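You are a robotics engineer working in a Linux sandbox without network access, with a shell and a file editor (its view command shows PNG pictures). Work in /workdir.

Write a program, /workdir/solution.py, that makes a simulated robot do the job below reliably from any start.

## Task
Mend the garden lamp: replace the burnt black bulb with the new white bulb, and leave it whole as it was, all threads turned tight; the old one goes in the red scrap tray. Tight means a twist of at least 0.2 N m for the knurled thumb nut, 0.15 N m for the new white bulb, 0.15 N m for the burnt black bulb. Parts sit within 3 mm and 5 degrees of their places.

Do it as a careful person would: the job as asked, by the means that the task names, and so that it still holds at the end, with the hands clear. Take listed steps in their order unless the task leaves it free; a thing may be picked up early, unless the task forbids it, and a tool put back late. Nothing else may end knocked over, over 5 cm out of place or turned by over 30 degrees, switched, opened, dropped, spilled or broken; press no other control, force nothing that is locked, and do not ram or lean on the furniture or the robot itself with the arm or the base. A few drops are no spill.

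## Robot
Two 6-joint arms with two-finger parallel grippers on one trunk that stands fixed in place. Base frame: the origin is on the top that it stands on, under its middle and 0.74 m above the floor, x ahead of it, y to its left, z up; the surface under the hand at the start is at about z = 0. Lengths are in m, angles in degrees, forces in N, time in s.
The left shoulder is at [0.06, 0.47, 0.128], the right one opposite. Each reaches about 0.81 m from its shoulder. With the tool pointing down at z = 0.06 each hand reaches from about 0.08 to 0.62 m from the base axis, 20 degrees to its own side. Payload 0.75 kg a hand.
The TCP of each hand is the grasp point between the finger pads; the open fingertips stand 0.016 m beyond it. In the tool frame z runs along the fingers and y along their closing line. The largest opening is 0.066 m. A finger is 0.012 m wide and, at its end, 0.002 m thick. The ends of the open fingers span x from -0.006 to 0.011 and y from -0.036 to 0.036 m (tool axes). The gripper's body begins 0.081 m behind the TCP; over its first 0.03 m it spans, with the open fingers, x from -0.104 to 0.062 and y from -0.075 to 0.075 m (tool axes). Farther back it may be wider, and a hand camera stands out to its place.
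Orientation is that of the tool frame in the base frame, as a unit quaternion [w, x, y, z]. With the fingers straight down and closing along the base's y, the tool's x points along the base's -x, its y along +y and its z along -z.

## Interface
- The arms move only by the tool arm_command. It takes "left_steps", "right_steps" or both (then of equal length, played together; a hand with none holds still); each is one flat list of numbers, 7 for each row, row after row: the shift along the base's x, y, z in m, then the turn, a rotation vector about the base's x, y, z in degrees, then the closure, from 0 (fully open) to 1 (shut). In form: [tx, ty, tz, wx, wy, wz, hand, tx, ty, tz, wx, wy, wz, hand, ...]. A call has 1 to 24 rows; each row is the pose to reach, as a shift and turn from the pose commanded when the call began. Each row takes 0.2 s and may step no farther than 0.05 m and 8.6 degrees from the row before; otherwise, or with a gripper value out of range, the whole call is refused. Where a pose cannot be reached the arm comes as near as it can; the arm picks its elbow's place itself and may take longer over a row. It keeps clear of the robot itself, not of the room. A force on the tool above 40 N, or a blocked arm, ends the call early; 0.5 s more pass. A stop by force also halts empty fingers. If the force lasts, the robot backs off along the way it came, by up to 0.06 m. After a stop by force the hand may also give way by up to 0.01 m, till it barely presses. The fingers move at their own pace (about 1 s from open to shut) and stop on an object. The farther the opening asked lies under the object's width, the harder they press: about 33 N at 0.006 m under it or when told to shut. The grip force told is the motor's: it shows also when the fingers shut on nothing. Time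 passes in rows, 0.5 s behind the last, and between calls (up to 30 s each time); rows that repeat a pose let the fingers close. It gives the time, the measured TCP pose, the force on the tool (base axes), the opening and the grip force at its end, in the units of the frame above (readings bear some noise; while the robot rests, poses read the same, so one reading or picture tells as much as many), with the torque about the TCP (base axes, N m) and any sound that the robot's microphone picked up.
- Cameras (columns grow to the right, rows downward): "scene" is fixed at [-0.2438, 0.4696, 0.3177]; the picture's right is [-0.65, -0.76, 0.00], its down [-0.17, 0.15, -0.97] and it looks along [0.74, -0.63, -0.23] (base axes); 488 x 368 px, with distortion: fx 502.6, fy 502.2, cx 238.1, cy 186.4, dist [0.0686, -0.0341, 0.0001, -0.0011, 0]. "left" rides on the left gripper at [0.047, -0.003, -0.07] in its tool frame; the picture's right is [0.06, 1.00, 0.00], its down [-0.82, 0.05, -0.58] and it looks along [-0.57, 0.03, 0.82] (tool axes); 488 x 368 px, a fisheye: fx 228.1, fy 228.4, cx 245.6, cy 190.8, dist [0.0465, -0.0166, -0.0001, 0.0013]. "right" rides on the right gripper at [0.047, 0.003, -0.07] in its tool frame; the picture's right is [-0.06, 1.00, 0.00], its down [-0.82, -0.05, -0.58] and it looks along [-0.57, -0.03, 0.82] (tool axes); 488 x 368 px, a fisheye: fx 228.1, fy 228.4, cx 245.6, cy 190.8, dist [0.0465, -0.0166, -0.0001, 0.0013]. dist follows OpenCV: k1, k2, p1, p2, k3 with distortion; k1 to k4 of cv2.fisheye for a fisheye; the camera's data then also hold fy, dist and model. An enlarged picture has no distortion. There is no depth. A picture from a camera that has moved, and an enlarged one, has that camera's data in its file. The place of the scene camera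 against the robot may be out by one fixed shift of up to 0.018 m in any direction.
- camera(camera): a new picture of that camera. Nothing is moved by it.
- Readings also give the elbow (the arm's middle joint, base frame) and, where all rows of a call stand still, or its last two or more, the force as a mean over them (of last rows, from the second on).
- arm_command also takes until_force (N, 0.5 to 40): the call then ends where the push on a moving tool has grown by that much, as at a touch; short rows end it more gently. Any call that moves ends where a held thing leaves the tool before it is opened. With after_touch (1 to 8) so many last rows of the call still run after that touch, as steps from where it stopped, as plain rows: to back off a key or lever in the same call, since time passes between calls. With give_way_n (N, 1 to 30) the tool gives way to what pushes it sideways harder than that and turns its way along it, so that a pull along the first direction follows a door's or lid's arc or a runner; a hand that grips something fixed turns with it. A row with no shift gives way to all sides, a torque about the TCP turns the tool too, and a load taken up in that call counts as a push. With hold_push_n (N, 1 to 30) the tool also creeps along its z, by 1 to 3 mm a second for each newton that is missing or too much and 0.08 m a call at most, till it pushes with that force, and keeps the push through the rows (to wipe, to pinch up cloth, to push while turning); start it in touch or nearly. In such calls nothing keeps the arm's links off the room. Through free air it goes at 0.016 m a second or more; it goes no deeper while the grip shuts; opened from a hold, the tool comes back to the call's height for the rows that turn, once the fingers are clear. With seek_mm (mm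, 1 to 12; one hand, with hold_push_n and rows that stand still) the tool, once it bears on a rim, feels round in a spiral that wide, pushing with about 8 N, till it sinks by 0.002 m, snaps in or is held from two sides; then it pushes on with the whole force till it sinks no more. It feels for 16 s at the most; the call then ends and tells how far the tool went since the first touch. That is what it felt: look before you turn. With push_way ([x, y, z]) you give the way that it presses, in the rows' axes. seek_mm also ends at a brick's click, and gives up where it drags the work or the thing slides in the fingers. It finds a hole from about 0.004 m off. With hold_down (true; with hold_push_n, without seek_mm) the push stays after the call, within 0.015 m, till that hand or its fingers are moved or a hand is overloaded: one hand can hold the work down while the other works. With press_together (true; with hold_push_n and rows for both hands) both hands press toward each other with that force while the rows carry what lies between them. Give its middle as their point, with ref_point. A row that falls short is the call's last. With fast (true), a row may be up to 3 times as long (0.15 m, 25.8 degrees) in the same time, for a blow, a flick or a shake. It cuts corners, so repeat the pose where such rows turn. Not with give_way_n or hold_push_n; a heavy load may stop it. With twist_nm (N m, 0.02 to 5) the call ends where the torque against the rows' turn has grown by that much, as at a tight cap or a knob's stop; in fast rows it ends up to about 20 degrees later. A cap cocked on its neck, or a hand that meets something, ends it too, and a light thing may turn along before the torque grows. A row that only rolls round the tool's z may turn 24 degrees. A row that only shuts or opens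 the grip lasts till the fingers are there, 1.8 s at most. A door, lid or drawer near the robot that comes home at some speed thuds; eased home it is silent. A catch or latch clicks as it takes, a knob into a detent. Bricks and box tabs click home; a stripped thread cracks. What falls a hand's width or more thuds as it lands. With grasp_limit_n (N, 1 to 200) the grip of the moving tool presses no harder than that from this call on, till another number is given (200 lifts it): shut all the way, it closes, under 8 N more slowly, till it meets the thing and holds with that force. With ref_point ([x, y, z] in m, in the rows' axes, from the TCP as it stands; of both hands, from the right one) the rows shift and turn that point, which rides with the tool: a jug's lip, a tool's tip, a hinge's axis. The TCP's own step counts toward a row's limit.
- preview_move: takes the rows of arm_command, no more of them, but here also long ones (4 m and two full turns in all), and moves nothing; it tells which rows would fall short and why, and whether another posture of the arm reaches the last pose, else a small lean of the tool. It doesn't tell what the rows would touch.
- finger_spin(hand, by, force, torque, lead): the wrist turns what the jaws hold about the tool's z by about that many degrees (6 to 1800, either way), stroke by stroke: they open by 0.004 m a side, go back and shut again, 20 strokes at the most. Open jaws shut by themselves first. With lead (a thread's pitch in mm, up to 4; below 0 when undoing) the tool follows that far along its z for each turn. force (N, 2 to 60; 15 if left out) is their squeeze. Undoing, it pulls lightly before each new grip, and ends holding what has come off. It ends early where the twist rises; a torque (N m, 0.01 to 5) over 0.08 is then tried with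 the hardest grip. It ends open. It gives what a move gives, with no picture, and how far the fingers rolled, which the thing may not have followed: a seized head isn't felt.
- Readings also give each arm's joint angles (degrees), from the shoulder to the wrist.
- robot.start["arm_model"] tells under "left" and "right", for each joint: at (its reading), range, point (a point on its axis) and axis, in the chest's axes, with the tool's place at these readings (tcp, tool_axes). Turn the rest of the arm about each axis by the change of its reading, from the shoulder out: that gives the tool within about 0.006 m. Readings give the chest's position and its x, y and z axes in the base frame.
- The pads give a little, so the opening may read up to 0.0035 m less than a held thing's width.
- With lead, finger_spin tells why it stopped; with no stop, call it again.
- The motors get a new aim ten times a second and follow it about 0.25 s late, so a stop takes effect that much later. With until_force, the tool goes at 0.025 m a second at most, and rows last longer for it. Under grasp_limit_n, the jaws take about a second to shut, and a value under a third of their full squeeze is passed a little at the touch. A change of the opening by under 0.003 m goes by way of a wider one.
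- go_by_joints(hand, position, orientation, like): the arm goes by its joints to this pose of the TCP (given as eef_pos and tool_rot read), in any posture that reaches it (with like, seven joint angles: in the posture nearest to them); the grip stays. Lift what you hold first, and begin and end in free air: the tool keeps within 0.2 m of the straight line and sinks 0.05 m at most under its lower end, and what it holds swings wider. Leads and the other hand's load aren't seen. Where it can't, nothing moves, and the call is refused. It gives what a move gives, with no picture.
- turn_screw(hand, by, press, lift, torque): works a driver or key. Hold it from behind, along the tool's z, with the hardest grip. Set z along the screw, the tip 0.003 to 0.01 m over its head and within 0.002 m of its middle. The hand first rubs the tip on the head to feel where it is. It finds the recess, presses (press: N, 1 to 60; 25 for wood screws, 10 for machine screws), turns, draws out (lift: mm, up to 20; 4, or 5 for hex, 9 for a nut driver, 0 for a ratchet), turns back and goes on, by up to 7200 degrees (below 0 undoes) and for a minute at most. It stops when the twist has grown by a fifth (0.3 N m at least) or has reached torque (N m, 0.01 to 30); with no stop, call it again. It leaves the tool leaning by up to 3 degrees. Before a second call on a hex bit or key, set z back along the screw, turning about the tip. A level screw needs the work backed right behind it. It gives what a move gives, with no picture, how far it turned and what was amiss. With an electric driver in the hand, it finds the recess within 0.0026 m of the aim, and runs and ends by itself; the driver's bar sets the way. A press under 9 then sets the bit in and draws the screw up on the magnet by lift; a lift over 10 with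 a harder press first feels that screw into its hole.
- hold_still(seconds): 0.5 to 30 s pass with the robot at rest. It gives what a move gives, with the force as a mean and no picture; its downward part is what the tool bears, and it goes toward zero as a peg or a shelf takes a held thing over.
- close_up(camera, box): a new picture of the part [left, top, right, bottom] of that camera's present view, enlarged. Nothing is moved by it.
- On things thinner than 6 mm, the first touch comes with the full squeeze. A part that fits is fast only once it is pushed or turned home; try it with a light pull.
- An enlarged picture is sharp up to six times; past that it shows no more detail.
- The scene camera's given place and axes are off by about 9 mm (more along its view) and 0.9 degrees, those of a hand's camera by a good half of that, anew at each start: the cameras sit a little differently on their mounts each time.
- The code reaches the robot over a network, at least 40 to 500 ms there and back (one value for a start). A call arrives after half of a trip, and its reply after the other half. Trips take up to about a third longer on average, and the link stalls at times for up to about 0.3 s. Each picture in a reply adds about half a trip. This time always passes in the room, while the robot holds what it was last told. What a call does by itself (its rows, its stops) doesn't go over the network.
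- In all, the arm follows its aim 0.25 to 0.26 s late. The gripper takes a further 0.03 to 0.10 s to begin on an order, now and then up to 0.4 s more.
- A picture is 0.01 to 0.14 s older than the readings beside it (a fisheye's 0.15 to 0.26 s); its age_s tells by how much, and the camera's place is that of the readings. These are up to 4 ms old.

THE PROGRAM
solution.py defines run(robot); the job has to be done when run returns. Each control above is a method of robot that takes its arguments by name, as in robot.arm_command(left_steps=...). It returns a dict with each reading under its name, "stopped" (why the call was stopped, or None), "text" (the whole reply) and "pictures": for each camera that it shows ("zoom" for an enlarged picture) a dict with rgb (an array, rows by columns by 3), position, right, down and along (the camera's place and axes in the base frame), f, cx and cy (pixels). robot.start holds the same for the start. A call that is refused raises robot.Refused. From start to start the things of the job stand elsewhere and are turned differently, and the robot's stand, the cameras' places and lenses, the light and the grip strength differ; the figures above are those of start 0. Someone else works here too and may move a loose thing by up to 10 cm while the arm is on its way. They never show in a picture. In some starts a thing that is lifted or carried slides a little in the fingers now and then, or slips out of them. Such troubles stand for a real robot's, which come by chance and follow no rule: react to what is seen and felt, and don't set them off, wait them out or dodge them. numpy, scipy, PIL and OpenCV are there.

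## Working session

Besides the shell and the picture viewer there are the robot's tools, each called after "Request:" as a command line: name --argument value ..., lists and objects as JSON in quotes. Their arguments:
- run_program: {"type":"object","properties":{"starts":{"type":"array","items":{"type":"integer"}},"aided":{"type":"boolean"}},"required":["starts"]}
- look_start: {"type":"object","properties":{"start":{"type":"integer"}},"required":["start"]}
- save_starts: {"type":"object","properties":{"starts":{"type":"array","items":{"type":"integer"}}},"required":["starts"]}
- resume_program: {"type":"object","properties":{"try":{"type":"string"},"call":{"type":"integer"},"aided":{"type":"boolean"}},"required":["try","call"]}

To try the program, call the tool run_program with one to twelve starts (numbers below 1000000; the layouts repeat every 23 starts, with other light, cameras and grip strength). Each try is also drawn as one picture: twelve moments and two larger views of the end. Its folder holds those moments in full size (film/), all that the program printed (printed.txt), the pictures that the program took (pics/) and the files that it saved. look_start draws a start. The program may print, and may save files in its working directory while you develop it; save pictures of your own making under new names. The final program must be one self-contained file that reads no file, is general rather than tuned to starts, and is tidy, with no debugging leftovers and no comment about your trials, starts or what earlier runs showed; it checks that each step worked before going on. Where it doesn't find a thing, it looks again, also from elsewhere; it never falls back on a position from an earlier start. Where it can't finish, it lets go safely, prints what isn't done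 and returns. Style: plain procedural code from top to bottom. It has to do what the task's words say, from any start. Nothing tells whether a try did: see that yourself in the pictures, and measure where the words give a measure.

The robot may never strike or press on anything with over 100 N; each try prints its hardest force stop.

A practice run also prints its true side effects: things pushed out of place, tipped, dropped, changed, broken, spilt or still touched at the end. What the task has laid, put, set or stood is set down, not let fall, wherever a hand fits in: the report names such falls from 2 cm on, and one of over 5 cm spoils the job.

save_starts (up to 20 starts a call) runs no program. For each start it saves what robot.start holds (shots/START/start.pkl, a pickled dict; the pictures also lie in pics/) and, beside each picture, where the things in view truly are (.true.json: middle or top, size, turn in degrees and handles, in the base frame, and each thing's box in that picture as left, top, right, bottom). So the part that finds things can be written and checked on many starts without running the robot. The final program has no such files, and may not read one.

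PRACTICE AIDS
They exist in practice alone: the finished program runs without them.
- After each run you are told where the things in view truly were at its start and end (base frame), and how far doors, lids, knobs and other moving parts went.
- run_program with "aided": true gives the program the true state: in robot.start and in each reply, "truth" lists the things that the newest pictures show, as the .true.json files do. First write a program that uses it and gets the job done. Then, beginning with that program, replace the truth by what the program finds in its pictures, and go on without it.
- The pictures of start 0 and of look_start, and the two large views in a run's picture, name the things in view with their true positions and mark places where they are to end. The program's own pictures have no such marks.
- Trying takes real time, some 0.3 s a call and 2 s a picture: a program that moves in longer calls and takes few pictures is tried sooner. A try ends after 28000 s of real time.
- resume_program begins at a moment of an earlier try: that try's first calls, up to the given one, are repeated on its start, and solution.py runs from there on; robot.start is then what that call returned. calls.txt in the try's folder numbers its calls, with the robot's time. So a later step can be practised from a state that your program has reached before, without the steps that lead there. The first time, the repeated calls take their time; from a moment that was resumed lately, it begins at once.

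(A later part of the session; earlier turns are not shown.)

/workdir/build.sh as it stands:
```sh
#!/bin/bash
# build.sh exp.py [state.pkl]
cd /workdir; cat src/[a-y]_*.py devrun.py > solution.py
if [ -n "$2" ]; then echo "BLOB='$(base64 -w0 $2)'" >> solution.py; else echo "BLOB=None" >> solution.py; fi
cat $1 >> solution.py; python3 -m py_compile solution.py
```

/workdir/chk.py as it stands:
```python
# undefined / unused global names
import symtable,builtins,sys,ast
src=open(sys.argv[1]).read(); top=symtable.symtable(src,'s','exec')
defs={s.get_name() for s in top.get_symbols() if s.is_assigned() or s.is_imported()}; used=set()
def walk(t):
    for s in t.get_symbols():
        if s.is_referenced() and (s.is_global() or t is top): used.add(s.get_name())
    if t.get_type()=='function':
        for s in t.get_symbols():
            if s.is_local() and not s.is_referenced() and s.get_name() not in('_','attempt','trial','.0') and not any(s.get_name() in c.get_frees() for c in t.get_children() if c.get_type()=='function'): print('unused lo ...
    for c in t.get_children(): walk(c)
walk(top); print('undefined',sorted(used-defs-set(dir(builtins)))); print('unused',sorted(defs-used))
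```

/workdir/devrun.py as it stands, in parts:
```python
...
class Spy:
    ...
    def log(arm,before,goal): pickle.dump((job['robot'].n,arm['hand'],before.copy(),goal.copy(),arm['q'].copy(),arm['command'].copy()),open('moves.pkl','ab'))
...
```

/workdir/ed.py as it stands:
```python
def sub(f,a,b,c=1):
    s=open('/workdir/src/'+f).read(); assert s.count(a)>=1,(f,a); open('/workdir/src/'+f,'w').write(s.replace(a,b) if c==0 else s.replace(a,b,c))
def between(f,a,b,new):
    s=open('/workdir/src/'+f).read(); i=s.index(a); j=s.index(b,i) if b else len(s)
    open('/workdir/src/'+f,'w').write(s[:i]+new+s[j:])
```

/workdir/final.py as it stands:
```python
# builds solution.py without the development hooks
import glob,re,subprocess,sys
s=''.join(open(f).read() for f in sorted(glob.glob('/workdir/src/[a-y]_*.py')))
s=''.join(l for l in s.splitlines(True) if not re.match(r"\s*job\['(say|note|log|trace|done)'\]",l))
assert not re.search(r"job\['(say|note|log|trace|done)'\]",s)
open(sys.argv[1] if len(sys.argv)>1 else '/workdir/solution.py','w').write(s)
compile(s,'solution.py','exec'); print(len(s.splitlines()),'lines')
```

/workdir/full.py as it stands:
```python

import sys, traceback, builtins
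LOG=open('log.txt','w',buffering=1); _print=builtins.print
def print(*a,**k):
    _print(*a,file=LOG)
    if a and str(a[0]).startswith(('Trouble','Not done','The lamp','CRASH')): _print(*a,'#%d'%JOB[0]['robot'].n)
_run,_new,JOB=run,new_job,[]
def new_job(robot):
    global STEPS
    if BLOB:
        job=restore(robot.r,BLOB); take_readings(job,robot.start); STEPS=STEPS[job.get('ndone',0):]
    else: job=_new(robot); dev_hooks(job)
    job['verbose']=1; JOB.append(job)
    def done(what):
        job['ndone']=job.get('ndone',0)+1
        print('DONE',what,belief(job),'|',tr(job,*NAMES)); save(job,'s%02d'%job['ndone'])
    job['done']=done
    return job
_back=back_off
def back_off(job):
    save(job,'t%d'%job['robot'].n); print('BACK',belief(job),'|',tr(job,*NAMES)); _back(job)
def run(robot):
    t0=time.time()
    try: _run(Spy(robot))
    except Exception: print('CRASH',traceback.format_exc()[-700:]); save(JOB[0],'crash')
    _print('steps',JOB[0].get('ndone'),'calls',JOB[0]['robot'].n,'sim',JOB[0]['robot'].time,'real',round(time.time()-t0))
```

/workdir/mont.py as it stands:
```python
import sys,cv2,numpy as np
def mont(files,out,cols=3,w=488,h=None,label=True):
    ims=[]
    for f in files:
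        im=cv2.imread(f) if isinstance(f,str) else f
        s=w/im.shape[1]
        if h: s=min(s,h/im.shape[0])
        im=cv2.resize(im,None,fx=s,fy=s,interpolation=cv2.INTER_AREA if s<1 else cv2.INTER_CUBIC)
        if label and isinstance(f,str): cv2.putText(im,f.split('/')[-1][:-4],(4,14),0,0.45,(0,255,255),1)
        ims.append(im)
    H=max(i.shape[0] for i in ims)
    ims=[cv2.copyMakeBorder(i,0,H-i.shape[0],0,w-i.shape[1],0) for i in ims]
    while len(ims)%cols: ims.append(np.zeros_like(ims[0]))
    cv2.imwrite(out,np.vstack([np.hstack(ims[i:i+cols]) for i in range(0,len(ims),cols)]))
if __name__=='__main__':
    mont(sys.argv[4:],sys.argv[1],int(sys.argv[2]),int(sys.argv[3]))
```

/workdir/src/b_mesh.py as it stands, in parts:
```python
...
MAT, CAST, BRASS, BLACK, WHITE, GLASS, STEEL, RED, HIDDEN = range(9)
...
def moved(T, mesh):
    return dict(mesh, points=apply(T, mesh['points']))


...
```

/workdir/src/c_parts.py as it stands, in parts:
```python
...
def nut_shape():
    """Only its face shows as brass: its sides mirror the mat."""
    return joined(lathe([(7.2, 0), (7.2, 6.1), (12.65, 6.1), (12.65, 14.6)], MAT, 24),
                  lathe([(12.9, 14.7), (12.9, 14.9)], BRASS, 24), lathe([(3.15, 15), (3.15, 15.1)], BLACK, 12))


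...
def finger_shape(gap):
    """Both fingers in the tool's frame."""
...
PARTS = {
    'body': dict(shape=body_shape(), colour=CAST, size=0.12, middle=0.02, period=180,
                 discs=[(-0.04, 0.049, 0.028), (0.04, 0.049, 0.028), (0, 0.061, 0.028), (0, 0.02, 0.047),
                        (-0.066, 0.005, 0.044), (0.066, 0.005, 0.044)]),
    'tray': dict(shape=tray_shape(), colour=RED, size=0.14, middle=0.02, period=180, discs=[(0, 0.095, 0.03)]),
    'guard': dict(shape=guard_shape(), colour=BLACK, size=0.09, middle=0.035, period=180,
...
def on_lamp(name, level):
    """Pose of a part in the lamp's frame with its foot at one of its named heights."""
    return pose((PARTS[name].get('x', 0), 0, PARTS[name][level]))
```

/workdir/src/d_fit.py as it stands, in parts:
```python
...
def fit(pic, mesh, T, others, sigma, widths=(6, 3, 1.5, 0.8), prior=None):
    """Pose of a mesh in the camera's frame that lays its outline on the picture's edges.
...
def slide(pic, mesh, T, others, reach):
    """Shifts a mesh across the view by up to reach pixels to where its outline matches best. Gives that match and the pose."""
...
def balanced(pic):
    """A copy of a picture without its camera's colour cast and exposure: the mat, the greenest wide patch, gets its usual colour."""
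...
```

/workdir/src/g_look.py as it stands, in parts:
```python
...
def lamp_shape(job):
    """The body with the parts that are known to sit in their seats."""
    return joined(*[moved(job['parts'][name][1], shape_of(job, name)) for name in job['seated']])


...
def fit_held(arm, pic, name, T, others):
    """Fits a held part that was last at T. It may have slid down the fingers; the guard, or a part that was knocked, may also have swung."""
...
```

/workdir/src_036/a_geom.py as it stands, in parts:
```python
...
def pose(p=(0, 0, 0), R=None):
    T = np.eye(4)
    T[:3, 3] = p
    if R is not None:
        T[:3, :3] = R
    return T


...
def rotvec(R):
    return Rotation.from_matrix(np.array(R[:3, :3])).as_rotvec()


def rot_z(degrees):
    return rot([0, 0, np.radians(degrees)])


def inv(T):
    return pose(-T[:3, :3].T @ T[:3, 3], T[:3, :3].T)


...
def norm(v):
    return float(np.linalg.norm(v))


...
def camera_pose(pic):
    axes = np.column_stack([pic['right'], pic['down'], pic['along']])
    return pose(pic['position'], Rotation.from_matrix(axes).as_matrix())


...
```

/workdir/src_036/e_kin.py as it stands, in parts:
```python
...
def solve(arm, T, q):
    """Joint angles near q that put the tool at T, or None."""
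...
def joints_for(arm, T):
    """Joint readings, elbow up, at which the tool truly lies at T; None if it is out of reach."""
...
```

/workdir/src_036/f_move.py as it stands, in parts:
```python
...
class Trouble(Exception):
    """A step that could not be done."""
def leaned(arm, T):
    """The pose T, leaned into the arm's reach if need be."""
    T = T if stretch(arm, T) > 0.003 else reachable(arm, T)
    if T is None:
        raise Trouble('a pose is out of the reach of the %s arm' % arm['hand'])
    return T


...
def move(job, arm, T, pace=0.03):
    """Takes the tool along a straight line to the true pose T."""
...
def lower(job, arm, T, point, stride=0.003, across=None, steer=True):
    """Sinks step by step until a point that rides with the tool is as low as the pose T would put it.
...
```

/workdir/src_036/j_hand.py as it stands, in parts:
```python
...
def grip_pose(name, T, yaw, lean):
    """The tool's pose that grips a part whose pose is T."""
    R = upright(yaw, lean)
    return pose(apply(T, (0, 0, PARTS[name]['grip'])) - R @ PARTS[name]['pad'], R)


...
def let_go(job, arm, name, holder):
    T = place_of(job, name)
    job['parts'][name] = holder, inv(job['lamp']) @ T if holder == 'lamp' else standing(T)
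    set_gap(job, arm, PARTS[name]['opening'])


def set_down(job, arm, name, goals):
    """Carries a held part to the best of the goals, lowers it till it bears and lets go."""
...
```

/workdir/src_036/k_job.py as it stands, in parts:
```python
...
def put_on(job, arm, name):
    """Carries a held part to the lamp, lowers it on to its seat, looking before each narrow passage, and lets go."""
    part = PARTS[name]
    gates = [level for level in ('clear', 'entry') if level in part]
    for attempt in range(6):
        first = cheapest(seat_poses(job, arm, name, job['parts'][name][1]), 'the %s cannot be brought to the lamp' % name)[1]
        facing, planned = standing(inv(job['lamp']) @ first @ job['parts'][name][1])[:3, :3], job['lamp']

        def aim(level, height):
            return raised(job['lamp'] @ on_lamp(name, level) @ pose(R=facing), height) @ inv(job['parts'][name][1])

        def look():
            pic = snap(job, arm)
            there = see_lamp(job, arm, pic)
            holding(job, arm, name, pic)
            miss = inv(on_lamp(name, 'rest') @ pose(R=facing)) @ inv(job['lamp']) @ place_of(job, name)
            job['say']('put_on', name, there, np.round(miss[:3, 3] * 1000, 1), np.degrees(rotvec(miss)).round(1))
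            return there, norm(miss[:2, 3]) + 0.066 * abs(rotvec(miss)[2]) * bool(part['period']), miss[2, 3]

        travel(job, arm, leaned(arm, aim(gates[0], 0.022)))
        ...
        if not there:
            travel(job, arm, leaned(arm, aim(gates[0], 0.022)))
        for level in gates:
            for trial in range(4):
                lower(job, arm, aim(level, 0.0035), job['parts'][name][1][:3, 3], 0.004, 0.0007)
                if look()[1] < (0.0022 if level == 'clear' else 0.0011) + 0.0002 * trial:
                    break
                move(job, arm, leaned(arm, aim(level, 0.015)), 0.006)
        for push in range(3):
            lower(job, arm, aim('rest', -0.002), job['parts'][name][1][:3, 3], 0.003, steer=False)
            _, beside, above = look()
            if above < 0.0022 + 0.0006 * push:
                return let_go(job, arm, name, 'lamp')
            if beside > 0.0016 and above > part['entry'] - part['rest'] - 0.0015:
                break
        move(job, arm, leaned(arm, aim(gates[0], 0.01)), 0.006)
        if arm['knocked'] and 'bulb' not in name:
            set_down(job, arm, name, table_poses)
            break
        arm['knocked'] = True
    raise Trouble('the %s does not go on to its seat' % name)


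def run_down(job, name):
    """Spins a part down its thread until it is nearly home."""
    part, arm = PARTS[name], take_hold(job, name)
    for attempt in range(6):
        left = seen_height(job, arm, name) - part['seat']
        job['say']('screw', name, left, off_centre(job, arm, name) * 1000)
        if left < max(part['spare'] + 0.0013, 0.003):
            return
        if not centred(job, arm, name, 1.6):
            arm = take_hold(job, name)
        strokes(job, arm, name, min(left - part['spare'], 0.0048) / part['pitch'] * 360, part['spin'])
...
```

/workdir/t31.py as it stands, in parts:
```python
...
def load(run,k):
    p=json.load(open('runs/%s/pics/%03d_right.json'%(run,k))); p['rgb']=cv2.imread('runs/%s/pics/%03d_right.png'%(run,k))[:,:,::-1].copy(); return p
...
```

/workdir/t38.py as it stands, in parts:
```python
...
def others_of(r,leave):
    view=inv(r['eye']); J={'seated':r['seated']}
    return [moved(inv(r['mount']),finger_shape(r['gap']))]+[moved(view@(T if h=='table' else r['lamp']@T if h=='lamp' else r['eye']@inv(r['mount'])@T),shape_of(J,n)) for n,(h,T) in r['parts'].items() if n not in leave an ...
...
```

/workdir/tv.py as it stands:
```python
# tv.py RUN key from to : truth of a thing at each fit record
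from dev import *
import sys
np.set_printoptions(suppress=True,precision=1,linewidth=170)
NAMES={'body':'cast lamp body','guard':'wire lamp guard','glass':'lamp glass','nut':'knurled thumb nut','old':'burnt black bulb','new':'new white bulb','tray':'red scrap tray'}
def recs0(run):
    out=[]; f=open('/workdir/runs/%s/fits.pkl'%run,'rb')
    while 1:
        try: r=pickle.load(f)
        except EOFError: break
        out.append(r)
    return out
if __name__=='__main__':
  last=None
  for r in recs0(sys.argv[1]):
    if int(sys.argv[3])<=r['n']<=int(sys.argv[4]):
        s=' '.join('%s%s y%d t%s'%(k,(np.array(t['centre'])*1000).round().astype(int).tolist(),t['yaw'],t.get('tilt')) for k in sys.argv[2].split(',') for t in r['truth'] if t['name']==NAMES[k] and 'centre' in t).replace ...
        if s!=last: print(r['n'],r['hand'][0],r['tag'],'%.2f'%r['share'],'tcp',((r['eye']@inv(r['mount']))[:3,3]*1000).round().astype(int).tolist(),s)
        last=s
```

```bash
cd /workdir; python3 - <<'E'
from ed import sub
sub('c_parts.py',"(12.65, 14.6)], MAT","(12.65, 14.5)], MAT")
sub('c_parts.py',"[(12.9, 14.7), (12.9, 14.9)]","[(12.9, 14.6), (12.9, 14.8)]")
E
cat > t39.py <<'E'
exec(open('t38.py').read().split("if __name__")[0])
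import re
n,job=pickle.load(open('runs/037_start104/state_s10.pkl','rb')); arm=job['arms']['right']
if sys.argv[1]=='104':
    fing=moved(inv(arm['mount']),finger_shape(0.0245)); T=inv(arm['mount'])@inv(grip_pose('nut a',pose(),0,0))
    for k in (671,677,682,688,691,695,700,705,708):
        p=json.load(open('runs/036_start104/pics/%03d_right.json'%k)); p['rgb']=cv2.imread('runs/036_start104/pics/%03d_right.png'%k)[:,:,::-1].copy(); pic=balanced(p)
        arm['q']=solve(arm,camera_pose(pic)@inv(arm['nominal']),joints_for(arm,camera_pose(pic)@inv(arm['nominal']))); arm['knocked']=k>682
        o=[fing]
        if k>671:
            L=inv(eye(arm))@pose((0.315,-0.08,0),rot_z(42)); sh=lamp_shape(job); oo=[fing,moved(T,PARTS['nut a']['shape'])]
            L=fit(pic,sh,slide(pic,sh,L,oo,24)[1],oo,[1,1,8,12,12,3],(6,4,3,1.5,0.8,0.8))['T']; o.append(moved(L,sh))
        f=fit_held(arm,pic,'nut a',T,o); T=f['T']; H=arm['mount']@T
        print(k,'%.2f %.2f'%(f['share'],f['even']),H[:3,3]*1000,np.degrees(H[:2,2]), '' if k==671 else (inv(on_lamp('nut a','rest'))@inv(L)@T)[:3,3]*1000)
else:
    D=collections.defaultdict(list); arm['knocked']=True
    for d in sorted(sum([glob.glob('runs/%s_*'%r) for r in sys.argv[1:]],[])):
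        try: L=open(d+'/log.txt').read(); RR=recs0(d[5:])
        except: continue
        for name in ('nut a','nut b','new bulb','glass','guard'):
            rows=re.findall(r'put_on %s \w+ \[(.*?)\] \[(.*?)\] #(\d+)'%name,L)
            if not rows: continue
            r=[r for r in RR if r['tag']==name and r['n']==int(rows[-1][2])][0]
            pic=balanced(dict(r['pic'],rgb=cv2.imdecode(r['png'],1))); arm['mount']=r['mount']
            eye=lambda a:r['eye']
            f=fit_held(arm,pic,name,r['T'],others_of(r,[name]))
            M=inv(r['lamp']@on_lamp(name,'rest'))@r['eye']@f['T']
            D[name[:3]].append((norm(M[:2,3])*1000,M[2,3]*1000,np.degrees(norm(M[:2,2])),f['even']))
    for k,v in D.items(): print(k,len(v),'beside/above/tilt/even',np.percentile(v,[50,90,100],axis=0).T.round(1).tolist())
E
(python3 t39.py 104 > o1.txt; python3 t39.py 032 037 >> o1.txt) & python3 t39.py 031 035 > o2.txt; wait; cat o1.txt o2.txt
```

```text
671 0.86 0.90 [ 2.08 -0.33 18.97] [0.02 0.01] 
677 0.82 0.83 [ 2.56 -0.13 18.31] [0.04 0.01] [ 1.17  1.11 29.84]
682 0.82 0.84 [ 2.69 -0.1  18.06] [0.04 0.02] [ 1.61 -0.31  8.17]
688 0.84 0.85 [ 2.65 -0.13 18.17] [0.04 0.04] [ 0.8  -0.39  6.5 ]
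691 0.83 0.84 [ 1.47 -0.2  17.85] [5.61 0.42] [1.32 0.15 4.12]
695 0.78 0.79 [ 1.23 -0.24 18.3 ] [5.65 0.41] [-1.54  0.86 27.16]
700 0.85 0.88 [ 1.49 -0.23 17.74] [5.66 0.43] [ 3.15 -0.36 11.19]
705 0.82 0.84 [ 1.48 -0.17 17.77] [5.66 0.43] [ 4.03 -0.07  5.14]
708 0.86 0.85 [-2.63 -0.49 19.27] [17.64  0.52] [1.89 0.37 2.65]
new 15 beside/above/tilt/even [[1.6, 14.8, 22.4], [0.3, 3.4, 5.6], [0.8, 13.8, 22.6], [1.0, 1.0, 1.0]]
gla 15 beside/above/tilt/even [[1.3, 1.9, 2.0], [0.4, 59.3, 100.7], [0.3, 0.6, 0.7], [1.0, 1.0, 1.0]]
nut 25 beside/above/tilt/even [[0.7, 0.9, 2.1], [0.7, 1.2, 4.2], [0.2, 0.6, 0.6], [0.8, 0.9, 0.9]]
gua 13 beside/above/tilt/even [[0.7, 1.0, 1.3], [-0.0, 0.4, 0.6], [0.6, 1.0, 1.7], [0.8, 0.9, 0.9]]
nut 43 beside/above/tilt/even [[0.5, 0.8, 1.0], [0.7, 1.2, 1.4], [0.3, 0.4, 0.8], [0.8, 0.9, 0.9]]
new 24 beside/above/tilt/even [[1.5, 2.2, 19.0], [0.4, 1.1, 14.3], [0.5, 1.2, 20.6], [1.0, 1.0, 1.0]]
gla 23 beside/above/tilt/even [[1.0, 1.4, 2.2], [0.4, 0.8, 1.0], [0.2, 0.4, 0.6], [1.0, 1.0, 1.0]]
gua 23 beside/above/tilt/even [[0.7, 1.1, 1.2], [0.1, 0.5, 0.6], [0.5, 0.9, 1.7], [0.8, 0.9, 0.9]]
```

```bash
cd /workdir; python3 - <<'E'
from ed import sub
s=open('src/k_job.py').read()
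a=s.index("        for push in range(3):\n            lower(job, arm, aim('rest'"); b=s.index("    raise Trouble('the %s does not go on to its seat'")
s=s[:a]+"""        arm['knocked'] = True
        for push in range(3):
            lower(job, arm, aim('rest', -0.002), job['parts'][name][1][:3, 3], 0.003, steer=False)
            _, beside, above, tilt = look()
            if above < 0.0022 + 0.0006 * push and beside < 0.004 and tilt < 0.1:
                return let_go(job, arm, name, 'lamp')
            if tilt > 0.06 or beside > 0.0016 and above > part['entry'] - part['rest'] - 0.0015:
                break
        move(job, arm, leaned(arm, aim(gates[0], 0.01)), 0.006)
        misses += 1
        if 'bulb' not in name and (misses > 1 or tilt > 0.12):
            set_down(job, arm, name, table_poses)
            break
"""+s[b:]
s=s.replace("""    part = PARTS[name]
    gates = [level""","""    part, misses = PARTS[name], 0
    gates = [level""")
s=s.replace("""            return there, norm(miss[:2, 3]) + 0.066 * abs(rotvec(miss)[2]) * bool(part['period']), miss[2, 3]
""","""            beside = norm(miss[:2, 3]) + 0.066 * abs(rotvec(miss)[2]) * bool(part['period'])
            return there, beside, miss[2, 3], norm(miss[:2, 2])
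""")
open('src/k_job.py','w').write(s)
E
sed -n 82,100p runs/037_start101/log.txt | cut -c1-140; python3 tv.py 037_start101 nut 126 150 | cut -c1-170; R=runs/036_start104; ls $R/pics/*.png | sed -n '80,108p' | xargs -n1 basename | tr '\n' ' '; grep -n go_by $R/calls.txt | tr '\n' ' '
```

```text
BACK body:lamp[301.2,-105.0,0.3] y67 guard:lamp[301.2,-105.0,29.3] y67 glass:lamp[301.2,-105.0,21.3] y67 nut a:right[327.6,-43.4,118.1] y67 
    fit #136 lamp 0.78 344
    fit #136 nut a 1.00 37
    fit #140 lamp 0.93 403
    fit #140 nut a 1.00 44
      lower [-0.0, -0.4, -13.5, -0.4, 0.3, -0.0]
      lower [0.2, 0.2, -6.7, 0.0, -0.1, -0.0]
      lower [0.2, -0.2, -1.3, -0.0, 0.0, -0.0]
      lower [-0.0, -0.2, 0.5, 0.1, -0.0, -0.0]
    fit #145 lamp 0.87 481
    fit #145 nut a 0.92 84
      lower [1.1, 1.0, -16.1, 0.1, -0.2, -0.1]
      lower [0.6, -0.2, -9.8, 0.1, -0.0, 0.0]
      lower [0.3, -0.4, -4.7, 0.0, -0.1, 0.0]
      lower [0.9, 0.7, 1.8, 0.7, -0.5, -0.1]
    fit #149 lamp 0.82 410
    fit #149 nut a 0.88 100
    fit #150 lamp 0.83 416
    fit #150 nut a 0.90 100
126 r follows 0.84 tcp [326, -46, 65] nut[325,-45,51] y175 t0 nut[275,-166,40] y-113 t0
128 r follows 0.87 tcp [327, -45, 75] nut[326,-45,61] y174 t0 nut[275,-166,40] y-113 t0
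136 r lamp 0.78 tcp [327, -43, 200] nut[325,-45,46] y174 t0 nut[275,-166,40] y-113 t0
520_right.png 525_right.png 531_right.png 534_right.png 542_right.png 545_right.png 549_right.png 556_right.png 559_right.png 562_right.png 567_right.png 576_right.png 582_right.png 588_right.png 590_right.png 594_right.png 598_right.png 603_right.png 606_right.png 611_right.png 619_right.png 626_right.png 631_right.png 637_right.png 643_right.png 653_right.png 655_right.png 659_right.png 664_right.png 1:1 4.3 s go_by_joints 2:2 5.8 s go_by_joints 460:460 839.8 s go_by_joints 463:463 843.9 s go_by_joints 486:486 873.5 s go_by_joints 
```

```bash
cd /workdir; R=runs/036_start104; python3 mont.py m.png 4 300 $(ls $R/pics/*.png | sed -n '76,87p'); sed -n 478,492p $R/calls.txt | awk '{printf "%s:%s:%s ", $1,$2,substr($4,1,3)}'; python3 final.py /tmp/all.py; python3 chk.py /tmp/all.py | tail -2; ./build.sh full.py
```

```text
478:864.1:arm 479:865.6:arm 480:867.0:arm 481:867.2:cam 482:868.5:arm 483:869.9:arm 484:870.1:cam 485:872.6:arm 486:873.5:go_ 487:874.7:arm 488:875.7:arm 489:876.7:arm 490:879.6:arm 491:879.8:cam 492:883.9:arm 1762 lines
undefined []
unused ['run', 'set_aside']
```

View /workdir/m.png

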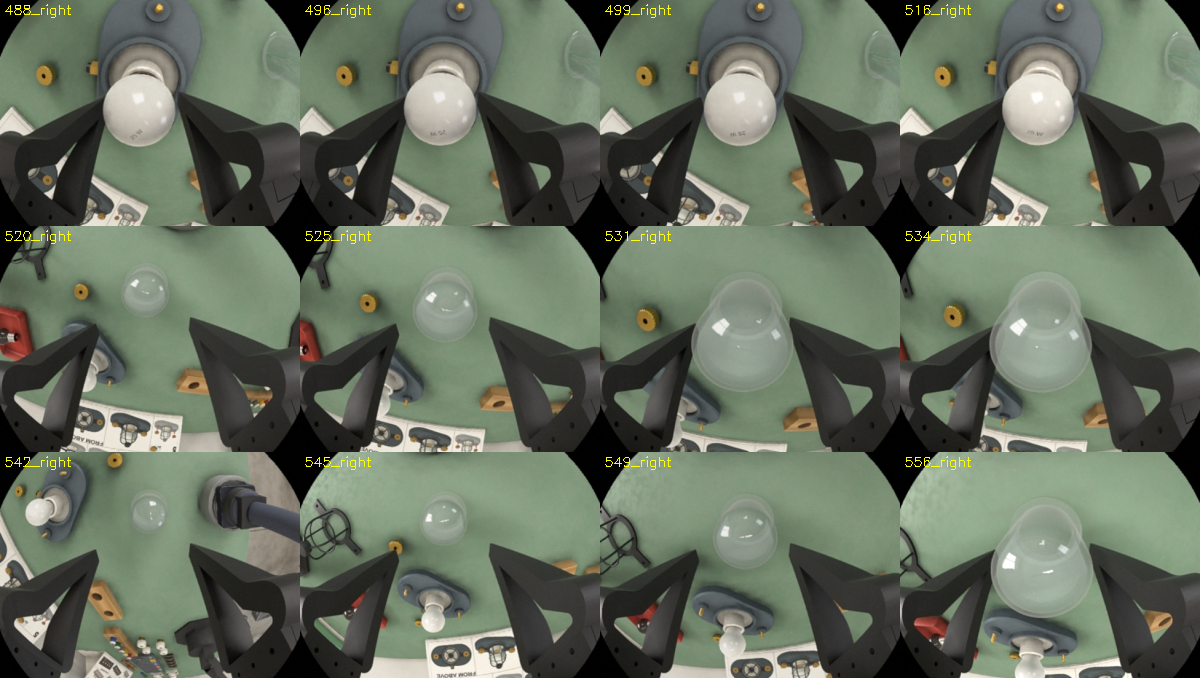

